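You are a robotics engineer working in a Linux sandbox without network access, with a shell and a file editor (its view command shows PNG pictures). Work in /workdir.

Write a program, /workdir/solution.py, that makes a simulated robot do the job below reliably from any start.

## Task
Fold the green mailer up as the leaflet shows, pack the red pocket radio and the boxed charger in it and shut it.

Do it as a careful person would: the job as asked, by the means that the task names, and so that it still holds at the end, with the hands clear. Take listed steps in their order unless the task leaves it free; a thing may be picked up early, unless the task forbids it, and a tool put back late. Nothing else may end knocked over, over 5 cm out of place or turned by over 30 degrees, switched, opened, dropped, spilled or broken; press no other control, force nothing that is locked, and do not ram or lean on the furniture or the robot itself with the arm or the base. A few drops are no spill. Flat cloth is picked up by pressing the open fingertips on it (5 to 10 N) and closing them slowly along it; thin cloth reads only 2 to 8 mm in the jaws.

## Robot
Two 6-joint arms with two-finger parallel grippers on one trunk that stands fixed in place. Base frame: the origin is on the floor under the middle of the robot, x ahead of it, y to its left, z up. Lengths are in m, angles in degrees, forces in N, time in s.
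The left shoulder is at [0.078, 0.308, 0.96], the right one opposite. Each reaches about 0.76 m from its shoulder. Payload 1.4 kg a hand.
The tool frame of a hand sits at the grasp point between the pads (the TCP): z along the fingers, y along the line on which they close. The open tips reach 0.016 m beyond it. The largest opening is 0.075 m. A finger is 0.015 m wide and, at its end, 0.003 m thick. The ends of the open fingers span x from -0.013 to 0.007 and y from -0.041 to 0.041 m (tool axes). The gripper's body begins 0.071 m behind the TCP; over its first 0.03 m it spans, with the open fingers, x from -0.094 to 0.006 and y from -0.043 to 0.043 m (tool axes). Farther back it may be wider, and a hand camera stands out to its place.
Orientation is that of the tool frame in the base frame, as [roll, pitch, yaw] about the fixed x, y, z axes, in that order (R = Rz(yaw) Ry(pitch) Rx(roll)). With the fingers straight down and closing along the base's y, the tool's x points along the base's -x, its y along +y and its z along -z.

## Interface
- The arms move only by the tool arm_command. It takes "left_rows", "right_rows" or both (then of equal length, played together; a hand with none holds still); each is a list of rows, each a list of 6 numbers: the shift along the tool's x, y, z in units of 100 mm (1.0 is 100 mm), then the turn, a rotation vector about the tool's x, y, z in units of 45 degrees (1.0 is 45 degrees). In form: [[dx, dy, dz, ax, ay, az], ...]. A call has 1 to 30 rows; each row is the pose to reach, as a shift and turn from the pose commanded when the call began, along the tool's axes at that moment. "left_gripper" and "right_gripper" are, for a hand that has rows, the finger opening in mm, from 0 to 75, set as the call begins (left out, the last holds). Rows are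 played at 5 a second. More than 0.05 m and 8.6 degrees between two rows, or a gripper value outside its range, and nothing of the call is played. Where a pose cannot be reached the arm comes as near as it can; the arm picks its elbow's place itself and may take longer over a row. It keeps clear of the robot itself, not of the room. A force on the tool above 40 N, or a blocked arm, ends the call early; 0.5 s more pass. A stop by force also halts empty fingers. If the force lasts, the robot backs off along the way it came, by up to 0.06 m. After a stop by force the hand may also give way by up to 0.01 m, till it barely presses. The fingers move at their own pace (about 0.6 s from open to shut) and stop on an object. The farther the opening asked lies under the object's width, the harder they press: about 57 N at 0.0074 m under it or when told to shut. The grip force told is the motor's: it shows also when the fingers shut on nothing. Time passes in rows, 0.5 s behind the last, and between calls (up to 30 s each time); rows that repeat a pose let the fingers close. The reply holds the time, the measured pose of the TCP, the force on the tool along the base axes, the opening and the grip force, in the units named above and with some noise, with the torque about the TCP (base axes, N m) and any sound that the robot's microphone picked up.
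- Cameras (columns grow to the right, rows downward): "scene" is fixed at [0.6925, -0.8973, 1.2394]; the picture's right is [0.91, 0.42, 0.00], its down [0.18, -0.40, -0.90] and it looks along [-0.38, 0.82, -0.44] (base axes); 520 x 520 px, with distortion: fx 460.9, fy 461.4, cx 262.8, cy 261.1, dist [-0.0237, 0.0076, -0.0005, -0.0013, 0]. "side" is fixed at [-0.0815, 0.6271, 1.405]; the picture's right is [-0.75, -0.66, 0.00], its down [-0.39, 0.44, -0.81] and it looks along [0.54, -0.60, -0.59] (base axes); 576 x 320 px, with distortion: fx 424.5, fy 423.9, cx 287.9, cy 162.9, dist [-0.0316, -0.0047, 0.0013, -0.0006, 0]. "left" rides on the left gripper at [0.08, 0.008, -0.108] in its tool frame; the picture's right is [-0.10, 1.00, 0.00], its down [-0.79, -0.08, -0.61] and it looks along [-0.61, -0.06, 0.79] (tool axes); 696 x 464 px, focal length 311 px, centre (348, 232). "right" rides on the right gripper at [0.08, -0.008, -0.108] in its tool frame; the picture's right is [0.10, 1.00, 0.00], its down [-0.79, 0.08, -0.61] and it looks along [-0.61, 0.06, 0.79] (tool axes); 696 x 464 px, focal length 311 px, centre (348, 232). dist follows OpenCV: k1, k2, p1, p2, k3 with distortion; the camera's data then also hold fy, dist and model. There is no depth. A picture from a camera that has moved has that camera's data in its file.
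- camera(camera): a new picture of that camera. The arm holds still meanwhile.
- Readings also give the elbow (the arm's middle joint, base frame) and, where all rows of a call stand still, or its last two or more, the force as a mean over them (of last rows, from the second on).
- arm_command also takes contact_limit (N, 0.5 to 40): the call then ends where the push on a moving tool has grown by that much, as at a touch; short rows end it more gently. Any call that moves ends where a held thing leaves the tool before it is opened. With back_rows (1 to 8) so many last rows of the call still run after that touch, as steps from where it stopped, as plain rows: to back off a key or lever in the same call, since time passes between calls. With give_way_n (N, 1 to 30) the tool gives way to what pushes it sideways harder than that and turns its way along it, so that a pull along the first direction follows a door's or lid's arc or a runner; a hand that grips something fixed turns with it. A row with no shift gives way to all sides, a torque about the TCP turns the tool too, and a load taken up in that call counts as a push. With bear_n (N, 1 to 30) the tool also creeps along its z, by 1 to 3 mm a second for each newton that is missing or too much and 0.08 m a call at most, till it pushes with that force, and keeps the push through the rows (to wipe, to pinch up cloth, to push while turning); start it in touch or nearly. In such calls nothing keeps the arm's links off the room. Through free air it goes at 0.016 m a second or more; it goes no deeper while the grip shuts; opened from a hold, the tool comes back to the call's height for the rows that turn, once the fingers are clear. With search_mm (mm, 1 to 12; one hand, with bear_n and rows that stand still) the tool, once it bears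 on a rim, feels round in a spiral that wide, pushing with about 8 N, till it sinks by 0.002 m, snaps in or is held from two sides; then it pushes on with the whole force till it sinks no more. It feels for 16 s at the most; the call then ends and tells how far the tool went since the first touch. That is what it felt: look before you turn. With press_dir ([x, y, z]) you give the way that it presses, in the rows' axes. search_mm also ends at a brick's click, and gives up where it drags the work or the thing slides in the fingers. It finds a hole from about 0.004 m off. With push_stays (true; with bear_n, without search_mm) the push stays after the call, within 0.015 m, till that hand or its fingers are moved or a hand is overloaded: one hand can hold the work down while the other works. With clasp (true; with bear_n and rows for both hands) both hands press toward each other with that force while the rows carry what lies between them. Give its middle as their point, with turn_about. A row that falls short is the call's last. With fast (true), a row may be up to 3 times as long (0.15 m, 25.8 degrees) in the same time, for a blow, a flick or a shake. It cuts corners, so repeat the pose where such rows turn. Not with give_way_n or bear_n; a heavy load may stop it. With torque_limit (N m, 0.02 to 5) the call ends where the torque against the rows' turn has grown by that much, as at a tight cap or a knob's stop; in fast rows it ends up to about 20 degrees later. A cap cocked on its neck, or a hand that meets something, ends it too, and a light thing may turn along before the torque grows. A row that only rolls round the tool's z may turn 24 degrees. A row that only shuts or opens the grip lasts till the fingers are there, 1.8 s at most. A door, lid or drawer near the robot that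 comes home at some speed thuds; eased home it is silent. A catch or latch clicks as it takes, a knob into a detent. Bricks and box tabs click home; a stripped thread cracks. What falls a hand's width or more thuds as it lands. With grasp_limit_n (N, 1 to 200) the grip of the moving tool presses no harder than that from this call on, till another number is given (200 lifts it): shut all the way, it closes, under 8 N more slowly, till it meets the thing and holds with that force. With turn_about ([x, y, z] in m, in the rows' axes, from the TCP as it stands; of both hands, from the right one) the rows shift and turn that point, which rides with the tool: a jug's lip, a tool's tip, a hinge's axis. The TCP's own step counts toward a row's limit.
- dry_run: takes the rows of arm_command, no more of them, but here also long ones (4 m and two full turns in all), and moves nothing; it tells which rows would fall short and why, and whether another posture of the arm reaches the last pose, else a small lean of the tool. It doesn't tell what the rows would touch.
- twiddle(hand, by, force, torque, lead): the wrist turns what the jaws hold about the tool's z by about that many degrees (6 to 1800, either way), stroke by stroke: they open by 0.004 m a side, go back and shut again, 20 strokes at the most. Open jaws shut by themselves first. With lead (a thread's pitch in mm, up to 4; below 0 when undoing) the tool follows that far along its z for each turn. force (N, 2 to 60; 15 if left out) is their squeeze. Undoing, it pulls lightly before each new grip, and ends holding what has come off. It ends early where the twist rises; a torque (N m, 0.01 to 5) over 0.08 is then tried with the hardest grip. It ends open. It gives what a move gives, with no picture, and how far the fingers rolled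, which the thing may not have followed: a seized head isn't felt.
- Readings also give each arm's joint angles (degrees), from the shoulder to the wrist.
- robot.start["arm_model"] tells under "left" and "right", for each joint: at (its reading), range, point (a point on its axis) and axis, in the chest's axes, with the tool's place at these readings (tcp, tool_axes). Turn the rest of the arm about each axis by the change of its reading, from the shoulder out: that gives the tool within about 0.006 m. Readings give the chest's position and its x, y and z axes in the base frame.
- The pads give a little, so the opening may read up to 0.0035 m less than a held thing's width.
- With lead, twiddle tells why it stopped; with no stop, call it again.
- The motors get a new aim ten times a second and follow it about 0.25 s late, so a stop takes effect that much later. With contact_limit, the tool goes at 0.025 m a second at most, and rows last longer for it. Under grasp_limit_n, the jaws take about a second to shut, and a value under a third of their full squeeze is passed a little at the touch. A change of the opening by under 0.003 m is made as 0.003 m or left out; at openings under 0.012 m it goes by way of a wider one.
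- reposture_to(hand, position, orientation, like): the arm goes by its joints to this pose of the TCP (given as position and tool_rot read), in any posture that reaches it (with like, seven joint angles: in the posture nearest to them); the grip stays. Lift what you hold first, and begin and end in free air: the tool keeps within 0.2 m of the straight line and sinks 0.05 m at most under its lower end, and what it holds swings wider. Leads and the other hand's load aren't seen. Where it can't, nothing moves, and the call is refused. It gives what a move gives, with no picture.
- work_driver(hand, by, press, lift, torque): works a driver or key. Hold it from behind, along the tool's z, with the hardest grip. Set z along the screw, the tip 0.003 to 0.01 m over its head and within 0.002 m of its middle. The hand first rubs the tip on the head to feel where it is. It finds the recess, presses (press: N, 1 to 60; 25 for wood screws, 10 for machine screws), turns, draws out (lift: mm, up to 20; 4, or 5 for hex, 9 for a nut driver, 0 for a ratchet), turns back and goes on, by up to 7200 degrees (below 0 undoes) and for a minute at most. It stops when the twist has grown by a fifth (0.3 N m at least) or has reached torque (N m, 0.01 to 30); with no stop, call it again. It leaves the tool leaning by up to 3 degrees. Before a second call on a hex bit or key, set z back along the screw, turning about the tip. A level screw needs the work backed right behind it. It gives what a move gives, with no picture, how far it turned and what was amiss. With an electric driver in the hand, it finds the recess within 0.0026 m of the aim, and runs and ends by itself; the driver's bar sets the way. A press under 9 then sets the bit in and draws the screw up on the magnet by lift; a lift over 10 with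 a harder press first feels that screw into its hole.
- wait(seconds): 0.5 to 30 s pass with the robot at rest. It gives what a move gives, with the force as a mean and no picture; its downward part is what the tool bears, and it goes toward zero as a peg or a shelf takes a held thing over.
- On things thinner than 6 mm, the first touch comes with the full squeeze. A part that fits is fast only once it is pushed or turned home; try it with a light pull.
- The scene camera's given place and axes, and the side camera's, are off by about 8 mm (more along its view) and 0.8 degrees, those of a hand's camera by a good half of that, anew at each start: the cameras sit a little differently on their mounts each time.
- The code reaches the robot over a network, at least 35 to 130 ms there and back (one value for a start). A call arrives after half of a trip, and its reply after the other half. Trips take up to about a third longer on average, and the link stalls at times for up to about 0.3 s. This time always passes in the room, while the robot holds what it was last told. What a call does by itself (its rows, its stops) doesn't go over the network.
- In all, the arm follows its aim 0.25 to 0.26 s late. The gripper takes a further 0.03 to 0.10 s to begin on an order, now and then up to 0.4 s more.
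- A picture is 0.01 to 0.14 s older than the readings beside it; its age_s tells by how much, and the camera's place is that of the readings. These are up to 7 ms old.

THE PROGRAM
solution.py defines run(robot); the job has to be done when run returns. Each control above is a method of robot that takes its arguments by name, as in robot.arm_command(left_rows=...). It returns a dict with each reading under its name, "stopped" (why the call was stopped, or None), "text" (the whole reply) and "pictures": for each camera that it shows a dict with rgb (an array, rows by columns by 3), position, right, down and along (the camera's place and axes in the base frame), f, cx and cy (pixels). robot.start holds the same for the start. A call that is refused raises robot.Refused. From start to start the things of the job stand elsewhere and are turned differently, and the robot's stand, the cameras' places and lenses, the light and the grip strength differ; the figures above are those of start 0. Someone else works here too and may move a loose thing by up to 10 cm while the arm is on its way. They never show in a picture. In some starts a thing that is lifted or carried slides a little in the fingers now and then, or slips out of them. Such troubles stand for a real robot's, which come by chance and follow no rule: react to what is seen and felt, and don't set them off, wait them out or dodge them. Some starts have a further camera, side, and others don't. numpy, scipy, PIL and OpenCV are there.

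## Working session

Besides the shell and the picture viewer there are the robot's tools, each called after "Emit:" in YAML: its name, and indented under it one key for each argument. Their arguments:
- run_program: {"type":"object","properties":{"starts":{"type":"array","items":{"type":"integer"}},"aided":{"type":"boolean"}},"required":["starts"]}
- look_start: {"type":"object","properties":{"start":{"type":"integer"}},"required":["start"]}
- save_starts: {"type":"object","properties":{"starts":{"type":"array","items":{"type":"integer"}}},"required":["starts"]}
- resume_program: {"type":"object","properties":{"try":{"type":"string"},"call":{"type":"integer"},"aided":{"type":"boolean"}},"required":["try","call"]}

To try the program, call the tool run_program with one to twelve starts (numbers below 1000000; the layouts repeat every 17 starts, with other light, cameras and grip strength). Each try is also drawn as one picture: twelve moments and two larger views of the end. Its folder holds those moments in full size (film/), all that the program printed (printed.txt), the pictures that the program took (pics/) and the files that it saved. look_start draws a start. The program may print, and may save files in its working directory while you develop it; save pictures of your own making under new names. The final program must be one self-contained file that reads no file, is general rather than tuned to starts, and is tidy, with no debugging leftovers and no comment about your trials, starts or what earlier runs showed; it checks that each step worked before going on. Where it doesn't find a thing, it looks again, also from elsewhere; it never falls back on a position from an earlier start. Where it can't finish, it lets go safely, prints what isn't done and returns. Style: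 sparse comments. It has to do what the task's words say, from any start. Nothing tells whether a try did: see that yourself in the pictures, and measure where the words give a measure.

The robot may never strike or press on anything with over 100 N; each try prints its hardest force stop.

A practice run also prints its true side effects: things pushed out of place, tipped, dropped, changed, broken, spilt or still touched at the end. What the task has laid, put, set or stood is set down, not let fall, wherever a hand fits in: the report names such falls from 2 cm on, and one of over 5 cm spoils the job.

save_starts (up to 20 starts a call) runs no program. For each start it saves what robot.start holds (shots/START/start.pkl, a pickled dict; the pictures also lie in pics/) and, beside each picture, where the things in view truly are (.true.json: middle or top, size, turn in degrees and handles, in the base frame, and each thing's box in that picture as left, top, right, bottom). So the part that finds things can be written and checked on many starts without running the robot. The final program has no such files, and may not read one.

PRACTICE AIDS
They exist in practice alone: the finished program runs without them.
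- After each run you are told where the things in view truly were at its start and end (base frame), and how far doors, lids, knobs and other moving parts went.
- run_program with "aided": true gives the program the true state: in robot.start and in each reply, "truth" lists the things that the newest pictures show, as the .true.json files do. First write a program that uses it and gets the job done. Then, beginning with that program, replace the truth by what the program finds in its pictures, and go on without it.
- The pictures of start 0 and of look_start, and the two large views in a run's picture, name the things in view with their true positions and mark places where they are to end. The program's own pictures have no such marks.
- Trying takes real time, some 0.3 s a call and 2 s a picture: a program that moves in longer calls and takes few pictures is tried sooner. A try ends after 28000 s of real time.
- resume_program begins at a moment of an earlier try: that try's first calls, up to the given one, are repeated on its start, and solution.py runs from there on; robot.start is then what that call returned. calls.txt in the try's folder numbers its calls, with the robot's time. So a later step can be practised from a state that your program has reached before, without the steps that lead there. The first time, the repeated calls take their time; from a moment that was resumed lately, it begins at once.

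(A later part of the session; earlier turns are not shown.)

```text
truly, parts that move: green mailer right wall top turns from 90 (shut) to 0 (open) degrees: -0 at the start, -0 to 112.1 on the way, 94.7 at the end; green mailer right inner wall turns from 90 (shut) to 0 (open) degrees: -0 at the start, -1 to 109.4 on the way, 84.6 at the end; green mailer right outer wall turns from 90 (shut) to 0 (open) degrees: -0 at the start, -0 to 90.4 on the way, 89.6 at the end; green mailer right front ear turns from 90 (shut) to 0 (open) degrees: -0 at the start, -23.8 to 168.6 on the way, 89.5 at the end; green mailer right back ear turns from 90 (shut) to 0 (open) degrees: 0 at the start, -24.7 to 159.7 on the way, 89.5 at the end; green mailer front wall turns from 90 (shut) to 0 (open) degrees: 0 at the start, 0 to 145.2 on the way, 90.8 at the end; green mailer right lid wing turns from 90 (shut) to 0 (open) degrees: 0 at the start, -2.3 to 172 on the way, 92.9 at the end; green mailer back wall turns from 90 (shut) to 0 (open) degrees: -0 at the start, -0 to 148.1 on the way, 91.3 at the end
#559 AGAIN the lid does not shut
#619 AGAIN the lid does not shut
#679 AGAIN the lid does not shut
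#739 AGAIN the lid does not shut
#739 TROUBLE in shutting the lid: the lid does not shut

start 66: the program ran to its end; ended at 1047 s after 576 calls; force stops 0; side effects: none; picture: runs/088_start66/film.png
truly, at the start (base frame, m): green mailer middle [0.492, -0.008, 0.741], turned 162.0 degrees; red pocket radio middle [0.48, -0.429, 0.749], turned 24.0 degrees; green mailer inside top [0.491, -0.012, 0.743], turned 162.0 degrees; boxed charger middle [0.46, 0.198, 0.748], turned -79.0 degrees; green mailer right lid wing middle [0.345, -0.128, 0.741], turned to 0.0 degrees (shut 90.0, open 0.0); green mailer tuck flap middle [0.419, -0.231, 0.741], turned to -0.0 degrees (shut 90.0, open 0.0); green mailer lid middle [0.443, -0.16, 0.741], turned to -0.0 degrees (shut 90.0, open 0.0); green mailer right back ear middle [0.361, -0.048, 0.741], turned to 0.0 degrees (shut 90.0, open 0.0); green mailer right inner wall middle [0.315, 0.05, 0.741], turned to -0.0 degrees (shut 90.0, open 0.0); green mailer back wall middle [0.467, -0.085, 0.741], turned to -0.0 degrees (shut 90.0, open 0.0); green mailer right wall top middle [0.345, 0.04, 0.741], turned to -0.0 degrees (shut 90.0, open 0.0); green mailer right front ear middle [0.41, 0.102, 0.741], turned to -0.0 degrees (shut 90.0, open 0.0); green mailer right outer wall middle [0.376, 0.03, 0.741], turned to -0.0 degrees (shut 90.0, open 0.0); green mailer left lid wing middle [0.541, -0.192, 0.741], turned to 0.0 degrees (shut 90.0, open 0.0); green mailer left back ear middle [0.575, -0.118, 0.741], turned to 0.0 degrees (shut 90.0, open 0.0); green mailer front wall middle [0.517, 0.068, 0.741], turned to 0.0 degrees (shut 90.0, open 0.0)
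truly, at the end (base frame, m): green mailer middle [0.374, -0.03, 0.741], turned -90.0 degrees; red pocket radio middle [0.384, -0.02, 0.752], turned 91.0 degrees; green mailer inside top [0.378, -0.03, 0.743], turned -90.0 degrees; boxed charger middle [0.383, -0.041, 0.769], turned -92.0 degrees; green mailer right wall top middle [0.374, -0.12, 0.799], turned to 94.8 degrees (shut 90.0, open 0.0); green mailer right front ear middle [0.345, -0.12, 0.769], turned to 89.4 degrees (shut 90.0, open 0.0); green mailer right outer wall middle [0.374, -0.124, 0.771], turned to 89.6 degrees (shut 90.0, open 0.0); green mailer right inner wall middle [0.374, -0.116, 0.771], turned to 84.5 degrees (shut 90.0, open 0.0); green mailer right lid wing middle [0.375, -0.111, 0.776], turned to 92.2 degrees (shut 90.0, open 0.0); green mailer right back ear middle [0.403, -0.12, 0.769], turned to 89.5 degrees (shut 90.0, open 0.0); leaflet middle [0.654, 0.356, 0.873], turned -96.0 degrees; green mailer left wall top middle [0.374, 0.06, 0.799], turned to 94.7 degrees (shut 90.0, open 0.0); green mailer left front ear middle [0.344, 0.06, 0.769], turned to 89.4 degrees (shut 90.0, open 0.0); green mailer left outer wall middle [0.374, 0.063, 0.771], turned to 89.5 degrees (shut 90.0, open 0.0); green mailer left inner wall middle [0.374, 0.056, 0.771], turned to 84.6 degrees (shut 90.0, open 0.0); green mailer left lid wing middle [0.375, 0.052, 0.776], turned to 88.9 degrees (shut 90.0, open 0.0)
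truly, parts that move: green mailer right lid wing turns from 90 (shut) to 0 (open) degrees: 0 at the start, -2.1 to 170.9 on the way, 92.2 at the end; green mailer tuck flap turns from 90 (shut) to 0 (open) degrees: -0 at the start, -1.1 to 133.1 on the way, 88.2 at the end; green mailer lid turns from 90 (shut) to 0 (open) degrees: -0 at the start, -3.7 to 91.3 on the way, 91.3 at the end; green mailer right back ear turns from 90 (shut) to 0 (open) degrees: 0 at the start, -25.6 to 158.2 on the way, 89.5 at the end; green mailer right inner wall turns from 90 (shut) to 0 (open) degrees: -0 at the start, -1.2 to 107.7 on the way, 84.5 at the end; green mailer back wall turns from 90 (shut) to 0 (open) degrees: -0 at the start, -0 to 148.3 on the way, 91.3 at the end; green mailer right wall top turns from 90 (shut) to 0 (open) degrees: -0 at the start, -0.1 to 99.4 on the way, 94.8 at the end; green mailer right front ear turns from 90 (shut) to 0 (open) degrees: -0 at the start, -24.5 to 171.2 on the way, 89.4 at the end
#119 AGAIN the creases of the front and back walls do not bend
DONE 576 1630
```

```bash
cd /workdir; sed -n '/--- the wings/,$p' runs/088_start64/log.txt | cut -c1-125 | head -72
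```

```text
#446 --- the wings and the tuck t1331
#449 SEEN [368. -30.] -90 moved [-0.  1.] 0 mis 0.017>0.014 err [2.0, 3.0, 1] l=7/-1 t=-5/-1
#472 SEEN [367. -32.] -89 moved [-2. -1.] 1 mis 0.029>0.011 err [1.0, 2.0, 1] l=4/-0 t=-2/1 lw=98/93
#497 SEEN [367. -32.] -89 moved [ 1. -0.] 0 mis 0.022>0.016 err [1.0, 3.0, 1] l=1/1 t=39/39 rw=97/93
#497 ck 9 call 497
#497 --- shutting the lid t1520
#502 w lean12 w49/48.6 grip0.1 err[-2.  1. -5.] lid 3 tuck 39 box [366. -35.] r[-53. 150.]
#505 w lean8 w51/51.5 grip0.0 err[-1.  1. -1.] lid 10 tuck 44 box [366. -35.] r[-53. 151.]
#508 w lean4 w52/51.5 grip0.2 err[-2.  2.  1.] lid 13 tuck 56 box [366. -35.] r[-53. 151.]
#511 w lean0 w52/51.6 grip0.1 err[-2.  0.  1.] lid 15 tuck 69 box [366. -35.] r[-53. 151.]
#514 w lean0 w50/48.8 grip0.4 err[-3. -8. -1.] lid 20 tuck 82 box [366. -35.] r[-53. 151.]
#517 w lean0 w45/46.0 grip1.2 err[-3. -9. -2.] lid 26 tuck 96 box [368. -35.] r[-53. 151.]
#520 w lean0 w40/40.9 grip2.7 err[ 0.  1. -4.] lid 39 tuck 98 box [385. -39.] r[-53. 151.]
#521 STOP stopped in row 3 (left hand): the held thing left the tool; the commanded pose is now the measured o
#527 w lean4 w37/36.6 grip2.2 err[ 0. -3.  4.] lid 43 tuck 92 box [385. -39.] r[-53. 149.]
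#530 w lean13 w37/36.6 grip2.4 err[ 0. -6. -4.] lid 57 tuck 87 box [386. -39.] r[-53. 149.]
#533 w lean22 w37/36.3 grip0.2 err[ 1. -4. -4.] lid 65 tuck 77 box [391. -39.] r[-53. 149.]
#536 w lean32 w37/36.2 grip0.1 err[ 0. -3. -4.] lid 72 tuck 74 box [392. -39.] r[-53. 149.]
#539 w lean42 w37/36.2 grip0.3 err[-1. -2. -4.] lid 79 tuck 73 box [394. -39.] r[-53. 149.]
#542 w lean22 w40/40.3 grip0.4 err[ -4.  -6. -13.] lid 84 tuck 54 box [394. -39.] r[-53. 149.]
#545 w lean8 w50/50.4 grip0.5 err[-6. -4. -9.] lid 83 tuck 54 box [393. -39.] r[-53. 149.]
#548 w lean0 w62/62.4 grip0.2 err[-6.  2. -3.] lid 85 tuck 49 box [394. -39.] r[-53. 149.]
#551 w lean0 w62/62.3 grip0.0 err[-6.  2.  5.] lid 86 tuck 40 box [394. -39.] r[-53. 149.]
#554 w lean0 w62/62.1 grip0.1 err[-6.  2.  6.] lid 86 tuck 37 box [394. -39.] r[-53. 149.]
#559 SEEN [395. -34.] -91 moved [27. -2.] -2 mis 0.883>0.018 err [1.0, 4.0, 0] l=50/52 t=48/43
#559 AGAIN the lid does not shut
#565 w lean9 w61/61.1 grip0.1 err[ 1.  6. -0.] lid 52 tuck 43 box [392. -38.] r[57. 28.]
#568 w lean5 w66/66.0 grip0.1 err[0. 7. 3.] lid 53 tuck 50 box [392. -38.] r[57. 28.]
#571 w lean2 w71/70.9 grip0.2 err[0. 4. 0.] lid 57 tuck 56 box [392. -38.] r[57. 28.]
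#574 w lean1 w71/71.1 grip0.3 err[1. 4. 2.] lid 62 tuck 58 box [393. -39.] r[58. 28.]
#577 w lean7 w62/62.9 grip0.5 err[-0.  1.  1.] lid 67 tuck 60 box [396. -38.] r[60. 28.]
#580 w lean13 w52/53.4 grip1.2 err[-2. -3. -2.] lid 72 tuck 60 box [398. -38.] r[62. 27.]
#583 w lean19 w42/42.3 grip0.6 err[-6. -6. -4.] lid 75 tuck 62 box [403. -37.] r[66. 27.]
#586 w lean23 w37/36.7 grip0.6 err[ -5. -15. -14.] lid 80 tuck 60 box [403. -37.] r[66. 27.]
#589 w lean28 w37/36.9 grip0.4 err[ -6. -13. -11.] lid 82 tuck 60 box [403. -37.] r[66. 27.]
#592 w lean32 w37/36.9 grip1.5 err[ -6. -12.  -9.] lid 85 tuck 60 box [403. -37.] r[66. 27.]
#595 w lean37 w37/36.7 grip0.5 err[ -6. -10.  -5.] lid 85 tuck 62 box [404. -38.] r[67. 27.]
#598 w lean42 w37/36.6 grip0.0 err[-3. -8.  2.] lid 85 tuck 63 box [407. -41.] r[69. 26.]
#601 w lean22 w40/39.7 grip0.2 err[ -5. -10. -16.] lid 86 tuck 52 box [403. -40.] r[66. 27.]
#604 w lean8 w50/49.7 grip0.0 err[ -7.  -6. -12.] lid 85 tuck 52 box [402. -39.] r[64. 27.]
#607 w lean0 w62/61.7 grip0.2 err[-7.  1. -5.] lid 86 tuck 51 box [402. -39.] r[64. 27.]
#610 w lean0 w62/61.5 grip0.1 err[-5.  1.  4.] lid 86 tuck 42 box [402. -39.] r[64. 27.]
#613 w lean0 w62/61.5 grip0.0 err[-5.  1.  6.] lid 86 tuck 41 box [402. -39.] r[64. 27.]
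#619 SEEN [400. -36.] -99 moved [ 5. -2.] -8 mis 0.121>0.015 err [-0.0, 3.0, 0] l=53/53 t=47/45
#619 AGAIN the lid does not shut
#625 w lean9 w62/62.7 grip0.1 err[1. 8. 2.] lid 53 tuck 47 box [398. -38.] r[58. 28.]
#628 w lean6 w69/68.8 grip0.1 err[-0.  6.  1.] lid 55 tuck 54 box [398. -38.] r[58. 28.]
#631 w lean2 w75/74.8 grip0.6 err[-1.  4.  2.] lid 59 tuck 60 box [398. -38.] r[58. 28.]
#634 w lean5 w72/71.9 grip1.1 err[-2.  2. -1.] lid 64 tuck 64 box [399. -38.] r[59. 28.]
#637 w lean11 w63/63.5 grip1.1 err[-3. -1. -0.] lid 67 tuck 69 box [401. -38.] r[61. 28.]
#640 w lean16 w53/52.5 grip0.1 err[-4. -5. -2.] lid 69 tuck 74 box [403. -39.] r[63. 27.]
#643 w lean22 w42/44.2 grip1.8 err[-4. -7. -4.] lid 72 tuck 80 box [407. -40.] r[66. 27.]
#646 w lean27 w37/38.6 grip0.2 err[ -3. -17. -16.] lid 79 tuck 67 box [408. -40.] r[66. 26.]
#649 w lean31 w37/38.6 grip0.2 err[ -3. -16. -15.] lid 82 tuck 67 box [408. -40.] r[66. 27.]
#652 w lean34 w37/38.6 grip0.5 err[ -4. -15. -13.] lid 83 tuck 67 box [408. -40.] r[66. 27.]
#655 w lean38 w37/38.6 grip0.8 err[ -3. -15. -12.] lid 83 tuck 72 box [408. -41.] r[66. 27.]
#658 w lean42 w37/35.9 grip1.3 err[ -1. -15. -10.] lid 83 tuck 72 box [410. -41.] r[68. 26.]
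#661 w lean22 w40/39.9 grip0.5 err[ -3. -12. -15.] lid 86 tuck 52 box [407. -39.] r[65. 26.]
#664 w lean8 w50/49.9 grip0.0 err[ -5.  -8. -12.] lid 85 tuck 52 box [406. -39.] r[64. 26.]
#667 w lean0 w62/61.9 grip0.0 err[-4. -2. -5.] lid 86 tuck 51 box [406. -39.] r[64. 26.]
#670 w lean0 w62/61.7 grip0.1 err[-3. -1.  4.] lid 86 tuck 44 box [406. -39.] r[64. 26.]
#673 w lean0 w62/61.7 grip0.0 err[-3. -1.  6.] lid 86 tuck 43 box [406. -39.] r[64. 26.]
#679 SEEN [404. -35.] -106 moved [5. 0.] -8 mis 0.082>0.017 err [0.0, 3.0, 0] l=54/53 t=45/44
#679 AGAIN the lid does not shut
#685 w lean10 w61/60.9 grip0.0 err[-0.  8.  2.] lid 53 tuck 44 box [403. -38.] r[58. 28.]
#688 w lean6 w68/67.9 grip0.0 err[1. 8. 2.] lid 55 tuck 53 box [403. -38.] r[58. 28.]
#691 w lean2 w75/75.0 grip1.3 err[1. 6. 1.] lid 59 tuck 58 box [403. -38.] r[58. 28.]
#694 w lean4 w73/75.0 grip0.6 err[-2.  4. -0.] lid 64 tuck 64 box [404. -38.] r[59. 29.]
#697 w lean10 w63/63.8 grip1.2 err[-3.  0. -1.] lid 67 tuck 70 box [407. -38.] r[61. 28.]
#700 w lean16 w53/52.7 grip0.9 err[-3. -4. -1.] lid 69 tuck 74 box [409. -39.] r[64. 28.]
#703 w lean23 w42/41.7 grip1.5 err[-5. -7. -3.] lid 72 tuck 78 box [412. -40.] r[67. 27.]
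#706 w lean27 w37/35.9 grip0.4 err[ -4. -18. -18.] lid 81 tuck 65 box [413. -41.] r[67. 27.]
```

```bash
cd /workdir && for r in runs/08[78]_*; do echo "$(basename $r | cut -c1-3,10-) $(sed -n '/--- shutting/,$p' $r/log.txt | grep ' w lean' | head -13 | sed 's/.*lid \([0-9None-]*\) tuck \([0-9None]*\).*/\1\/\2/' | sed -n '1p;4p;6,13p' | tr '\n' ' ') g $(sed -n '/--- shutting/,$p' $r/log.txt | grep ' w lean' | sed -n '8p;10p' | sed 's/.*grip\([0-9.]*\) .*/\1/' | tr '\n' ' ')"; done
```

```text
08740 4/38 16/71 25/100 32/112 34/118 44/118 54/118 64/118 72/116 78/99  g 2.0 2.6 
08743  g 
08745 4/38 16/69 21/97 23/118 26/127 36/127 47/126 57/126 69/124 78/100  g 2.1 3.2 
08747 4/38 15/73 19/104 28/117 29/124 38/124 50/125 61/125 71/125 75/103  g 2.6 3.0 
08749 3/38 17/69 25/95 36/104 38/112 48/112 58/111 66/106 74/102 83/96  g 3.5 3.2 
08750 8/41 14/76 17/108 16/124 20/129 30/129 43/128 61/124 74/122 77/102  g 3.0 3.5 
08751 3/38 15/71 20/104 20/125 23/130 33/130 44/129 54/129 68/128 74/114  g 1.8 2.9 
08752  g 
08753 2/38 16/69 24/100 30/111 32/122 42/122 52/121 62/121 72/121 80/99  g 2.1 2.9 
08759 3/40 14/70 21/100 27/114 29/122 39/122 52/122 62/122 71/121 77/100  g 2.5 2.5 
08761 2/37 15/69 21/98 20/122 23/130 33/130 43/130 56/128 69/127 77/102  g 2.1 4.3 
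08765 3/38 15/71 20/100 24/120 21/131 31/131 41/131 52/131 68/128 75/115  g 2.5 2.6 
08852 4/39 14/71 21/100 28/114 30/123 40/123 52/124 60/124 71/123 76/101  g 2.0 2.4 
08854 3/39 14/73 19/108 17/125 16/135 27/134 37/134 50/132 68/129 75/118  g 1.6 3.0 
08855 4/38 16/71 21/101 25/118 27/126 38/127 49/127 60/128 71/127 76/108  g 1.5 3.6 
08856 4/39 15/71 21/99 32/115 32/119 42/119 53/119 62/119 71/119 77/100  g 2.0 2.3 
08857 5/40 15/74 23/101 30/114 31/125 40/125 50/125 61/125 71/125 76/103  g 2.6 2.8 
08858 3/38 15/69 20/102 31/116 31/122 41/122 53/123 62/123 72/123 76/100  g 1.6 2.8 
08860 3/39 16/69 23/100 29/113 30/121 40/121 52/121 61/121 70/120 77/100  g 2.5 2.9 
08862 3/39 14/70 20/103 27/116 28/125 39/126 51/127 60/127 70/127 74/108  g 1.8 2.5 
08863 3/40 16/70 25/97 35/104 36/108 50/106 59/104 59/105 77/100 82/96  g 2.8 0.5 
08864 3/39 15/69 26/96 39/98 43/92 57/87 65/77 72/74 79/73 84/54  g 2.2 0.2 
08866 3/38 14/71 19/105 19/124 20/133 31/133 41/133 53/132 69/129 76/108  g 2.3 2.7 
08869 5/38 14/72 20/103 27/114 30/118 40/119 52/120 62/120 72/120 78/100  g 1.9 3.4 
```

```bash
cd /workdir && cat dev.sh final.sh && cat src/shut.py && wc -l src/*.py
```

```text
#!/bin/bash
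# dev.sh FIRST LAST [checkpoint] [extra file]: development build
cd /workdir; cat src/{kin,card,arm,see,scene,calib,job,setting,walls,steps,shut,main,devx}.py > solution.py
echo "FIRST, LAST, RESUME = $1, $2, '$3'" >> solution.py; [ -n "$4" ] && cat src/$4.py >> solution.py; python3 -m py_compile solution.py
python3 dup.py
#!/bin/bash
cd /workdir; cat src/{kin,card,arm,see,scene,calib,job,setting,walls,steps,shut,main}.py | grep -v '#D$' > solution.py; python3 -m py_compile solution.py; wc solution.py
python3 dup.py


PINCH = 38


def upright(hand, tilt):
    """Tool axes that close across the lid, tilted in from this hand's side, the camera outermost."""
    return sided(hand, 180, tilt, 0)


class Shutting(Folding):
    def stow(self, level, tilt):
        """Set the held item down in the box, its underside at a level; the hand leans away from the lid."""
        hand, item, _ = self.held
        s, R = -SIDE[hand], turn((1, 0, 0), 11) @ upright(hand, tilt)
        spot = vec(-s * 10, 9, level + item.size[2] - GRIP_DEPTH + item.size[1] * 0.095)
        over = lambda height: spot + height * turn((1, 0, 0), 11)[:, 2]
        beside = self.at(upright(hand, tilt), s * 200, -25, 45)
        here = self.arms[hand].aim()
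        abreast = [pose(beside[:3, :3], (x, here[1, 3] - s * out, here[2, 3])) for out in (0, 0.07) for x in (beside[0, 3], here[0, 3])]
        for way in (self.route(hand, beside, [abreast[:1], abreast[2:3], abreast[:1:-1]], 0.025), [self.at(R, s * 185, -35, 100), self.at(R, -s * 10, -20, 100)]):
            self.rig.move({hand: way}, speed=0.025)
            if self.has_dropped():
                self.rig.move({hand: self.at(R, s * 185, -35, 120)}, {hand: 75}, grasp_limit_n=200)
                return
        lead = self.sweep(hand, [(R, over(height), np.zeros(3)) for height in (65, 50, 25, 8, -1)])
        item.place, self.held = self.mailer.place @ pose(p=mm(*spot[:2], 0)), None
        self.rig.move({}, {hand: item.size[1] + 5}, rest=2)
        self.rig.move({hand: [self.at(R, *(over(height) + lead * (1, 1, 0))) for height in (12, 30, 70)]}, speed=0.008)
        self.rig.move({hand: [self.at(R, 0, -35, 100), self.at(R, s * 70, -35, 115)]}, {hand: 75}, rest=1, grasp_limit_n=200)

    def bring(self, item, level):
        self.travel(PARKED, 75)
        for _ in range(4):
            if (tilt := self.pick_up(item)[1]) in PLAIN_TILTS:
                return self.stow(level, tilt)
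            self.put_aside(np.linalg.norm(GRID - self.mailer.place[:3, 3], axis=-1) < 0.22)

    def in_box(self, item, level):
        """Whether the item is seen in the box; if not, it is sought on the table."""
        self.check_place()
        views, below = [self.rig.look(hand) for hand in HANDS], apply(self.mailer.place, mm(0, 0, level))
        log(self, f'{item.name} in box {item.best_match(views, below, 0.06)[0]:.2f}')  #D
        if item.best_match(views, below, 0.06)[0] < item.SHADED:
            self.travel(PARKED)
            if item.best_match(views + self.views_of(below + 0.05 * UP, 3), below, 0.06)[0] < item.SHADED:
                self.travel(PARKED)
                self.seek(item)
                return False
        item.place = self.mailer.place
        return True

    def pack(self):
        self.mailer = self.mailer.changed({'front': 90, 'back': 90})
        self.work_at(on_table(max(0.368, self.table.near + 0.045), -0.03, -90))
        level = CARD
        for item in self.items:
            self.contents.append(level + item.size[2])
            self.repeat(lambda: self.bring(item, level), lambda: self.in_box(item, level), f'the {item.name} does not get into the mailer', 4)
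            level += item.size[2]

    def tuck_grip(self, hand, lid, tuck, down=0.0):
        point, _ = self.spot('tuck', {'back': 90, 'lid': lid, 'tuck': tuck}, -SIDE[hand] * 5, 224)
        return self.leaning(hand, turn((1, 0, 0), max(0, lid + tuck)) @ upright(hand, 20), point, -down * UP)

    def over_tuck(self, T):
        T = backed(T, 0.055)
        return about(apply(T, TIP), self.mailer.place[:3, 0], 12) @ T

    def hold_tuck(self, hand):
        folds = self.mailer.folds
        T = self.tuck_grip(hand, folds['lid'] + folds['back'] - 90, folds['tuck'])
        over = self.over_tuck(T)
        front = pose(p=self.mailer.place[:3, :3] @ mm(-SIDE[hand] * 20, -70, 0)) @ over
        self.rig.move({hand: [front, over]}, {hand: 50}, grasp_limit_n=200)
        self.rig.move({hand: T}, speed=0.012, rest=1)
        self.clamp(hand, 40)
        self.rig.move({hand: self.tuck_grip(hand, -4, 4, 7)}, speed=0.008, rest=1)

    def leave_tuck(self, hand, tuck):
        T = self.tuck_grip(hand, 0, tuck)
        self.rig.move({hand: T}, speed=0.01, spin=5, rest=1)
        self.rig.move({}, {hand: 30}, rest=2, grasp_limit_n=200)
        over = self.over_tuck(T)
        self.rig.move({hand: [over, pose(p=self.mailer.place[:3, :3] @ mm(-SIDE[hand] * 50, -60 * (tuck < 30), 0)) @ over]}, speed=0.02)

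    def wing(self, hand):
        s, name = -SIDE[hand], f'{hand} wing'

        def step(angle, force):
            toward = np.interp(angle, (0, 60, 110, 165), (175, 165, 140, 120) if hand == 'right' else (158, 155, 140, 120))
            point, normal = self.spot(name, {'back': 90, 'lid': -4, name: angle}, s * 119, 166)
            return sided(hand, toward, 55, toward + 90), point - 7 * normal, force * normal

        aside = pose(p=self.mailer.place[:3, :3] @ mm(s * 50, -10, 10))
        first = self.leaning(hand, *step(-25, 0))
        self.rig.move({hand: [pose(p=self.mailer.place[:3, :3] @ mm(0, -90, 0)) @ aside @ first, aside @ first, first]}, {hand: 0})
        self.sweep(hand, [step(*a) for a in ((0, 2), (20, 4), (40, 3.5), (65, 3), (90, 3), (115, 3), (140, 3.8), (160, 4.5), (169, 5), (171, 5))])
        self.mailer = self.mailer.changed({name: 89})
        back = [self.leaning(hand, *step(angle, 0)) for angle in (140, 115, 90, 65)]
        self.rig.move({hand: back + [pose(p=self.mailer.place[:3, :3] @ mm(s * 60, -50, 10)) @ back[-1]]}, speed=0.02)

    def fold_tuck(self, hand):
        self.rig.move({hand: [self.tuck_grip(hand, -5, angle, 5) for angle in range(12, 83, 10)]}, speed=0.008, spin=4, rest=2)
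        self.rig.move({hand: [self.tuck_grip(hand, -5, angle, 3) for angle in (70, 55)]}, speed=0.008, spin=4)
        self.mailer = self.mailer.changed({'tuck': 42})
        self.leave_tuck(hand, 40)

    def lead_pad(self, side, steps):
        """Lead the left hand's nearer (-1) or farther (1) fingertip through steps of lean, place, force and opening."""
        lead = np.zeros(3)
        for lean, point, force, opening in steps:
            R = turn((1, 0, 0), lean) @ upright('left', 20)
            tip = pad(opening, side * np.sign(R[1, 1]))
            self.rig.move({'left': self.leaning('left', R, point + lead, force, tip)}, {'left': opening}, speed=0.008, spin=4, rest=1, grasp_limit_n=15)
            watch(self, f'lean{lean:.0f} w{opening:.0f}/{self.rig.width("left"):.1f} grip{self.rig.reply["left_finger_force"]:.1f} err{(self.tip_at("left", tip) - point).round()}')  #D
            lead = np.clip(lead + 0.6 * (point - self.tip_at('left', tip)), -8, 8)

    def on_tuck(self, lid, tuck, bend=0.0, lower=0.0):
        """The step astride the tuck's crease in which the nearer fingertip exerts these moments (N mm) on tuck and lid."""
        point, normal = self.spot('tuck', {'back': 90, 'lid': lid, 'tuck': tuck}, 0, 209.3 + PINCH)
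        sin, cos = np.sin(np.radians(tuck)), np.cos(np.radians(tuck))
        force = bend / PINCH * normal + (lower - bend - 100 * cos * bend / PINCH) / (100 * sin) * np.cross(normal, (1, 0, 0))
        lean = max(np.interp(tuck, (38, 77), (12, 0)), lid + tuck / 2 - 90)
        opening = (PINCH * sin + CARD) / np.cos(np.radians(lid - lean)) + np.interp(tuck, (38, 92, 118), (22, 8, 0))
        return lean, point - np.interp(tuck, (38, 90), (5, 3)) * normal, force, min(75, opening)

    def on_lid(self, lid, lean, opening, down):
        point, normal = self.spot('lid', {'back': 90, 'lid': lid}, 0, 209.3 - PINCH)
        return lean, point - 3 * normal, -down * UP, opening

    def backstop(self, *shifts):
        """Lead the right hand's fingertips through places behind the back wall."""
        T = self.leaning('right', *Arc(18, 51.4, 90).push(sided('right', 193, 49, 283), 90, 28))
        self.rig.move({'right': [pose(p=self.mailer.place[:3, :3] @ mm(*shift)) @ T for shift in shifts]}, {'right': 0}, speed=0.02, rest=1)

    def shut(self):
        """Pinch the tuck toward the lid, lower both till the tuck is behind the front wall, and press the lid home."""
        self.retire(*HANDS)
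        lid, tuck = self.mailer.folds['lid'], self.mailer.folds['tuck']
        if lid > 20:
            self.backstop((150, 40, 40), (0, 25, 0), (0, 5, 0), (0, 0, 0))
        lean, point, _, opening = self.on_tuck(lid, max(10, tuck - 25))
        R = turn((1, 0, 0), lean) @ upright('left', 20)
        first = self.at(R, *point, pad(opening, -np.sign(R[1, 1])))
        self.rig.move({'left': [pose(p=self.mailer.place[:3, :3] @ mm(-110, -20, 5)) @ first, first]}, {'left': opening})
        steps = []
        for angle in np.linspace(tuck, 118, 7):
            sunk = max(lid, np.interp(angle, (38, 48, 62, 92, 106, 118), (1, 8, 11, 13, 16, 26)))
            steps.append(self.on_tuck(sunk, angle, np.interp(angle - tuck, (0, 45), (30, 190)), min(290, 20 * (sunk - lid))))
        for angle in np.linspace(max(lid, 30), 68, 5):
            lean, point, _, opening = self.on_tuck(angle, 127)
            steps.append((lean, point, 290 / (point[1] - 51.4) * UP, opening))
        self.lead_pad(-1, steps)
        self.lead_pad(1, [self.on_lid(*step) for step in ((70, 22, 40, 6), (73, 8, 50, 6), (81, 0, 62, 7), (90, 0, 62, 8), (92, 0, 62, 8))])
        self.unpin('left', 0.05)
        if lid > 20:
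            self.backstop((0, 25, 0), (150, 40, 40))
        self.mailer = self.mailer.changed(dict.fromkeys(('back', 'left wing', 'right wing'), 90))
        self.retire(*HANDS)

    def fold_wing(self, hand):
        """The other hand holds the lid by its tuck, and folds that after the second wing."""
        self.retire(*HANDS)
        self.hold_tuck(other(hand))
        self.wing(hand)
        if hand == 'left':
            self.leave_tuck('right', 0)
        else:
            self.fold_tuck('left')

    def flaps_reach(self, least):
        self.check_place(doubts={'lid': 5, 'tuck': 10} | dict.fromkeys(least, 20), view=self.lid_view)
        return all(self.mailer.folds[name] >= angle for name, angle in least.items())

    def fold_flaps(self):
        self.flaps_reach({})
        self.repeat(lambda: self.fold_wing('left'), lambda: self.flaps_reach({'left wing': 76}), 'the left wing does not stay folded')
        self.repeat(lambda: self.fold_wing('right'), lambda: self.flaps_reach({'right wing': 76, 'tuck': 22}),
                    'the right wing and the tuck do not stay folded')

    def is_shut(self):
        self.overlook({'lid': 5, 'tuck': 6}, self.lid_view, [{'lid': lid, 'tuck': tuck} for lid, tuck in ((90, 90), (50, 58), (30, 60), (8, 50))])
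        return self.mailer.folds['lid'] > 76

    def shut_lid(self):
        self.repeat(self.shut, self.is_shut, 'the lid does not shut', 4)
        self.travel(PARKED)
   202 src/arm.py
   133 src/calib.py
    86 src/card.py
   214 src/devx.py
   254 src/job.py
   146 src/kin.py
    24 src/main.py
   191 src/scene.py
   234 src/see.py
   308 src/setting.py
   188 src/shut.py
   211 src/steps.py
   104 src/walls.py
    20 src/x1.py
    23 src/x10.py
     7 src/x11.py
     5 src/x12.py
    15 src/x13.py
    31 src/x2.py
    58 src/x3.py
    29 src/x4.py
    15 src/x5.py
    13 src/x6.py
    11 src/x7.py
    10 src/x8.py
    18 src/x9.py
    11 src/y1.py
    10 src/y2.py
    11 src/y3.py
  2582 total
```

```bash
cd /workdir && ls -d */ | head -50; ls runs 2>/dev/null | tail -15; ls tries 2>/dev/null | tail -15
```

```text
__pycache__/
old/
pics/
runs/
shots/
src/
src_080/
src_081/
src_087/
src_088/
start0/
tmp/
087_start59
087_start61
087_start65
088_start52
088_start54
088_start55
088_start56
088_start57
088_start58
088_start60
088_start62
088_start63
088_start64
088_start66
088_start69
```

```bash
cd /workdir && cat src/card.py src/job.py
```

```text
CARD = 2.7


def mirrored(half):
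    return half + [(-x, y) for x, y in half[::-1]]


def panel_table():
    """The flat blank in mm (x right, y toward the lid): parent, point and axis of the crease, outline.

    The base and the back wall each rise from the table about the crease that they share.
    """
    panels = {
        'base': (None, (0, 51.4), (-1, 0), mirrored([(93.2, -51.4), (93.2, 51.4)])),
        'front': ('base', (0, -51.4), (-1, 0), mirrored([(5, -100), (9, -104), (10.5, -109.4), (90, -109.4), (90, -51.4)])),
        'back': (None, (0, 51.4), (1, 0), mirrored([(90, 51.4), (90, 109.3)])),
        'lid': ('back', (0, 109.3), (1, 0), mirrored([(82, 109.3), (82, 201.5), (83, 209.3)])),
        'tuck': ('lid', (0, 209.3), (1, 0), mirrored([(78, 209.3), (78, 238), (76, 249), (70, 256.5), (62, 260.3)]))}
    ear = [(90, 54.3), (133, 54.3), (137.3, 58.5), (137.3, 91.5), (112, 106), (90, 107)]
    wing = [(82, 111.5), (90, 113), (100, 117), (108, 123), (118, 134.5), (131.5, 152), (131.5, 185), (82, 201.5)]
    for side, s in (('right', 1), ('left', -1)):
        for name, parent, crease, outline in (
                ('front ear', 'front', 90, [(x, -y) for x, y in ear]), ('back ear', 'back', 90, ear),
                ('outer', 'base', 93.2, [(93.2, -52.5), (151.3, -52.5), (151.3, 52.5), (93.2, 52.5)]),
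                ('top', side + ' outer', 151.3, [(151.3, -48.7), (158.1, -48.7), (158.1, 48.7), (151.3, 48.7)]),
                ('inner', side + ' top', 158.1, [(158.1, -48.5), (214, -45.8), (214, 45.8), (158.1, 48.5)]),
                ('wing', 'lid', 82, wing)):
            panels[f'{side} {name}'] = (parent, (s * crease, 0), (0, -s), [(s * x, y) for x, y in outline])
    return panels


PANELS = panel_table()


def outline_of(name):
    """Anticlockwise corners in metres."""
    pts = np.array(PANELS[name][3], float) / 1000
    return pts if cv2.contourArea(pts.astype(np.float32), True) > 0 else pts[::-1]


def rim_of(name):
    """Points along a panel's edges, with their outward normals."""
    pts, normals, corners = [], [], outline_of(name)
    for a, b in zip(corners, np.roll(corners, -1, 0)):
        length = np.linalg.norm(b - a)
        if length > 0.008:
            t = (b - a) / length
            for s in np.linspace(0.003, length - 0.003, max(2, int(length / 0.004))):
                pts.append([*(a + s * t), 0])
                normals.append([t[1], -t[0], 0])
    return np.reshape(pts, (-1, 3)), np.reshape(normals, (-1, 3))


CORNERS = {name: np.c_[outline_of(name), np.zeros(len(PANELS[name][3]))] for name in PANELS}
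RIMS = {name: rim_of(name) for name in PANELS}


class Mailer:
    """Where the mailer lies and how far each crease is folded."""

    def __init__(self, place, folds=None):
        self.place = place
        self.folds = dict.fromkeys(PANELS, 0.0) | (folds or {})

    def changed(self, folds=None, place=None):
        return Mailer(self.place if place is None else place, self.folds | (folds or {}))

    def frames(self):
        """For each panel, the pose that takes its flat middle plane to where it is."""
        out, level = {}, self.place @ pose(p=mm(0, 0, CARD / 2))
        for name, (parent, point, axis, _) in PANELS.items():
            T = out.get(parent, level)
            out[name] = T @ about(mm(*point, 0), (*axis, 0), self.folds[name]) if self.folds[name] else T
        return out

    def varied(self, x, creases):
        """Turned by x[0] degrees, shifted by x[1:3] mm, and the creases folded further by the rest."""
        return self.changed({name: self.folds[name] + d for name, d in zip(creases, x[3:])}, self.place @ nudge((0, 0, x[0], x[1], x[2], 0)))

    def corners(self):
        return [apply(T, CORNERS[name]) for name, T in self.frames().items()]

    def rim(self):
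        return np.vstack([apply(T, RIMS[name][0][::3]) for name, T in self.frames().items()])


def bearing_from(hand, point):
    return np.degrees(np.arctan2(point[1] - 0.3 * SIDE[hand], point[0] - 0.06))


def with_tip(R, point, tip=TIP):
    return pose(R, point - R @ tip)


def raised(T, height):
    return pose(p=height * UP) @ T


def hovering(hand, point, z):
    toward = bearing_from(hand, point)
    return with_tip(slanted(toward, 24, toward + 180), vec(*point[:2], z))


def pad(opening, side):
    """End of one finger's pad, in tool axes."""
    return mm(1, side * opening / 2, 16)


class Job:
    def __init__(self, robot):
        self.rig = Rig(robot)
        self.arms = self.rig.arms
        self.mailer = self.table = self.held = None
        self.stand = Stand(3, 3, 0)
        self.items, self.contents = job_items(), []

    def room(self, hand, poses):
        """The least clearance at these poses: from the joints' ends, the robot's beam, the stand and upright card."""
        card = self.mailer.rim()
        card, least = card[card[:, 2] > TABLE + 0.025], 1.0
        for T in poses:
            least = min(least, 0.005 * self.arms[hand].slack(T))
            if least < 0:
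                break
            pts = apply(T, HULL_POINTS)
            x, _, z = np.vstack([pts, apply(self.arms[hand].reading_for(T), HULL_POINTS)]).T
            beam = np.maximum(x - 0.14, np.abs(z - 0.885) - 0.045)
            inside = (apply(inv(T), card) @ HULL_PLANES[:, :3].T + HULL_PLANES[:, 3]).max(1)
            least = min(least, beam.min(), self.stand.clearance(pts).min(), inside.min(initial=1))
        return least

    def way(self, hand, A, B):
        """Poses on the straight line from A to B that turn as the joints would."""
        arm = self.arms[hand]
        q0, q1 = (inverse(hand, arm.reading_for(arm.leant_in(T))) for T in (A, B))
        return [pose(arm.true(forward(hand, q0 + s * (q1 - q0))[0])[:3, :3], A[:3, 3] + s * (B[:3, 3] - A[:3, 3]))
                for s in np.linspace(0, 1, max(7, 2 + int(gap(A, B)[0] / 0.04)))[1:-1]] + [B]

    def route(self, hand, T, detours=None, enough=0.01):
        """The straight way to a pose, or else the detour that is least tight."""
        here = self.arms[hand].aim()
        tightness = lambda poses: sum(min(0, self.room(hand, [P]) - enough) ** 2 for P in poses[:-1])
        best = self.way(hand, here, T)
        least, middle = tightness(best), best[len(best) // 2 - 1]
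        for vias in detours or [[pose(p=(0.06, 0, 0.02)) @ middle], [raised(middle, 0.08)], [PARKED[hand]],
                                *([hovering(hand, P[:3, 3], z) for P in (here, T)] for z in (0.92, 0.99))]:
            if least > 0 and min(map(self.arms[hand].slack, vias)) > 2:
                way = [P for A, B in zip([here, *vias], [*vias, T]) for P in self.way(hand, A, B)]
                if (tight := tightness(way)) < 0.7 * least:
                    best, least = way, tight
        if least > (0.7 * enough) ** 2: log(self, f'TIGHT route {hand} {self.room(hand, best[:-1]):.3f} n{len(best)}')  #D
        return best

    def travel(self, goals, opening=None):
        grips = None if opening is None else dict.fromkeys(goals, opening)
        self.rig.move({hand: self.route(hand, T) for hand, T in goals.items()}, grips, speed=0.04, spin=7.5, rest=2)
        astray = [hand for hand in goals if self.arms[hand].lag() > 1.4]
        if astray: log(self, f'ASTRAY {astray} {[self.arms[h].lag() for h in astray]}')  #D
        self.rig.mend(astray, astray)

    def at(self, R, x, y, z, tip=TIP):
        """Tool pose from axes and a fingertip's place (mm) in the mailer's frame."""
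        return self.mailer.place @ with_tip(R, mm(x, y, z), tip)

    def leaning(self, hand, R, point, force, tip=TIP):
        return self.arms[hand].pushing(self.at(R, *point, tip), self.mailer.place[:3, :3] @ force, tip)

    def tip_at(self, hand, tip=TIP):
        return 1000 * apply(inv(self.mailer.place) @ self.arms[hand].true(), tip)

    def pin(self, hand, R, x, y, force=12.0, opening=0, above=90):
        """Hold the card down on the table."""
        self.rig.move({hand: self.at(R, x, y, above)}, {hand: opening})
        self.rig.move({hand: [self.at(R, x, y, 10), self.at(R, x, y, 3), self.at(R, x, y, 0),
                              self.leaning(hand, R, (x, y, CARD), -force * UP)]}, speed=0.02, spin=4, rest=1)

    def unpin(self, hand, height=0.08):
        T = self.arms[hand].true()
        self.rig.move({hand: [T, raised(T, 0.008), raised(T, height)]}, speed=0.02, spin=4)

    def drag(self, tracks, force=6.0):
        """Press each hand's shut fingertips on something and draw it along a track of poses."""
        down, along, ends = {}, {}, {}
        for hand, poses in tracks.items():
            arm, track = self.arms[hand], np.array([apply(T, TIP) for T in poses])
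            ways = [d / (np.linalg.norm(d) + 0.0005) for d in np.gradient(track, axis=0)]
            down[hand] = [raised(poses[0], h) for h in (0.01, 0.002, -0.001)] + [arm.pushing(poses[0], -force * UP)]
            along[hand] = [arm.pushing(T, force * (0.55 * way - UP)) for T, way in zip(poses, ways)]
            ends[hand] = track[-1] + 0.005 * ways[-1]
        self.travel({hand: raised(poses[0], 0.08) for hand, poses in tracks.items()}, 0)
        self.rig.move(down, speed=0.02, spin=4, rest=1)
        self.rig.move(along, speed=0.02, spin=4, rest=1)
        short = {hand: np.clip((end - apply(self.arms[hand].true(), TIP)) * (1, 1, 0), -0.025, 0.025) for hand, end in ends.items()}
        self.rig.move({hand: pose(p=short[hand]) @ along[hand][-1] for hand in tracks}, speed=0.01, rest=1)
        ends = {hand: self.arms[hand].true() for hand in tracks}
        self.rig.move({hand: [T, raised(T, 0.008), raised(T, 0.09)] for hand, T in ends.items()}, speed=0.02, spin=4)

    def withdraw(self):
        """Let go of the card and back both hands out along their fingers."""
        self.rig.move({}, {hand: min(75, self.rig.width(hand) + 20) for hand in HANDS}, rest=3, grasp_limit_n=200)
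        for hand, arm in self.arms.items():
            T = arm.true()
            back = raised(T @ pose(p=mm(0, 0, -35)), 0.003)
            way = [T, back, raised(back, max(0.0, TABLE + 0.13 - back[2, 3]))]
            self.rig.move({hand: [W for W in way if arm.slack(W) > 0] or [T]}, speed=0.015, spin=4)

    def lift_edge(self, hand, arc, reach, R, stages):
        """Swing a flat flap up by the grip of a finger pad on its edge; a stage is an angle, a push inward and one upward."""
        tip, inward = pad(46, np.sign(R[:, 1] @ arc.out(0))), -arc.out(0)
        start, level = arc.point(0, reach + 10) * (1, 1, 0), inward * inward
        for _ in range(4):
            self.rig.move({hand: self.at(R, *(start + 40 * UP), tip)}, {hand: 46})
            self.rig.move({hand: [self.at(R, *(start + 5 * UP), tip), self.leaning(hand, R, start, -3 * UP, tip)]}, speed=0.015, rest=1)
            line = start * (1 - level) + self.tip_at(hand, tip)[2] * UP
            for push in (2.0, 3.2, 4.4, 7.2, 10):
                here = line + level * self.tip_at(hand, tip)
                if (arc.origin - here) @ inward < reach - 10:
                    break
                self.rig.move({hand: self.leaning(hand, R, here + inward, push * inward - 2 * UP, tip)}, speed=0.005, rest=1)
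                log(self, f'push {push} floor {line[2]:.1f} {self.tip_at(hand, tip)} other {self.tip_at(hand, tip * (1, -1, 1))[2]:.1f}')  #D
            here = self.tip_at(hand, tip)
            radius = (arc.origin - here) @ inward
            way = [(here + radius * (inward + arc.out(angle)), push * inward + lift * UP) for angle, push, lift in stages]
            if abs(radius - reach) < 7:
                self.rig.move({hand: [self.leaning(hand, R, *step, tip) for step in way]}, speed=0.004, rest=1)
            slip = (self.tip_at(hand, tip) - way[-1][0]) @ inward
            log(self, f'lift r{radius:.0f} slip{slip:.0f}')  #D
            T = self.arms[hand].true()
            self.rig.move({hand: [T, pose(p=self.mailer.place[:3, :3] @ (0.005 * UP - 0.03 * inward)) @ T]})
            if abs(radius - reach) < 7 and slip < 12:
                return
        raise Mishap('a flap could not be lifted')

    def sweep(self, hand, steps, tip=TIP):
        """Lead a fingertip through steps of axes, place and force, making up for its lag."""
        lead = np.zeros(3)
        for R, point, force in steps:
            self.rig.move({hand: self.leaning(hand, R, point + lead, force, tip)}, speed=0.008, rest=1)
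            lead = np.clip(lead + 0.8 * (point - self.tip_at(hand, tip)), -20, 20)
        return lead

    def spot(self, panel, folds, x, y):
        """A point of a folded panel (mm) and the normal of its inner face, in the mailer's frame."""
        T = self.mailer.changed(folds, np.eye(4)).frames()[panel]
        return 1000 * apply(T, mm(x, y, 0)), T[:3, 2]

    def observe(self, doubts=None, guesses=({},)):
        """Update the mailer's place and creases from the hands' cameras; tells whether they fit the pictures."""
        if 'DRY' in globals(): return True  #D
        doubts = {name: 3 for name, angle in self.mailer.folds.items() if angle} | (doubts or {})
        views = [self.rig.look(hand) for hand in HANDS]
        contents = [apply(self.mailer.place, vec((-62, -24, z), (56, -24, z), (56, 42, z), (-62, 42, z)) / 1000) for z in self.contents]
        sighting = Sighting(views, self.mailer, self.stand.sides(0.03) + contents)
        mailer = min((refine(sighting.search(self.mailer.changed(guess), doubts), views, doubts) for guess in guesses), key=sighting.mismatch)
        fits = sighting.mismatch(mailer) < 0.15
        seen(self, mailer, doubts, sighting, views)  #D
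        if fits:
            self.mailer = mailer
        return fits

    def box_view(self, hand, farther, middle=(0, -20, 30)):
        """A pose from which the camera sees the mailer, clear of the robot's chest."""
        target = apply(self.mailer.place, mm(*middle)) + (0, SIDE[hand] * (0.08 + farther), 0)
        ways = [bearing_from(hand, target) - SIDE[hand] * swing for swing in (0, 25, 50)]
        poses = [viewing(target - back * heading(toward), slanted(toward, 12, toward + 180), distance + farther)
                 for back in (0, 0.05, 0.1, 0.18) for toward in ways for distance in (0.3, 0.36, 0.42)]
        return max(poses, key=lambda T: min(0.015, self.room(hand, [T]), apply(T, CAMERA)[0] - 0.1))

    def blank_view(self, hand, farther):
        return self.box_view(hand, farther, (0, 35, 0))

    def flank_view(self, hand, farther):
        R = self.mailer.place[:3, :3] @ sided(hand, 180, 12, 0)
        return viewing(apply(self.mailer.place, mm(-SIDE[hand] * 105, -8, 25)), R, 0.3 + farther)

    def lid_view(self, hand, farther):
        target = apply(self.mailer.place, mm(0, 25, 85))
        toward = bearing_from(hand, target) - 10 * SIDE[hand]
        return viewing(target, slanted(toward, 32, toward + 180), 0.37 + farther) @ about(CAMERA, (0, 1, 0), -9)

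    def overlook(self, doubts=None, view=None, guesses=({},)):
        """Look at the mailer from both sides."""
        for farther in (0, 0.06, 0.03):
            self.attempt(lambda: self.travel({hand: (view or self.box_view)(hand, farther) for hand in HANDS}, 75))
            if self.observe(doubts, guesses):
                return
            doubts = dict.fromkeys(list(PANELS)[1:], 15)
        raise Trouble('the mailer is not seen in the shape that it should have')

    def clamp(self, hand, force):
        self.rig.move({}, {hand: 0}, rest=5, grasp_limit_n=force)
        if not 1.1 < self.rig.width(hand) < 7:
            raise Mishap('the fingers missed the card')

    def attempt(self, step):
        try:
            step()
        except Mishap as mishap:
            log(self, f'MISHAP {str(mishap)[:70]}')  #D
            self.withdraw()

    def repeat(self, step, check, what, tries=3):
        """Do a step till a check finds it done."""
        for _ in range(tries):
            self.attempt(step)
            if check():
                return
            log(self, 'AGAIN ' + what)  #D
        raise Trouble(what)


def sided(hand, toward, tilt, camera):
    """Tool axes given for the right hand, mirrored for the left."""
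    return slanted(toward, tilt, camera) if hand == 'right' else slanted(180 - toward, tilt, 180 - camera)


def other(hand):
    return 'left' if hand == 'right' else 'right'


class Arc:
    """The swing of a flap about its crease, in the mailer's frame (mm)."""

    def __init__(self, x, y, outward):
        self.origin, self.outward, self.inward = vec(x, y, CARD / 2), outward, outward + 180

    def out(self, angle):
        return np.cos(np.radians(angle)) * heading(self.outward) + np.sin(np.radians(angle)) * UP

    def up(self, angle):
        return self.out(angle + 90)

    def point(self, angle, reach):
        return self.origin + reach * self.out(angle)

    def push(self, R, angle, reach, force=0.0):
        """The step that puts the shut fingertips on the flap's outer face."""
        return R, self.point(angle, reach) - (CARD / 2 + 3) * self.up(angle) * min(1, angle / 30), force * self.up(angle)
```

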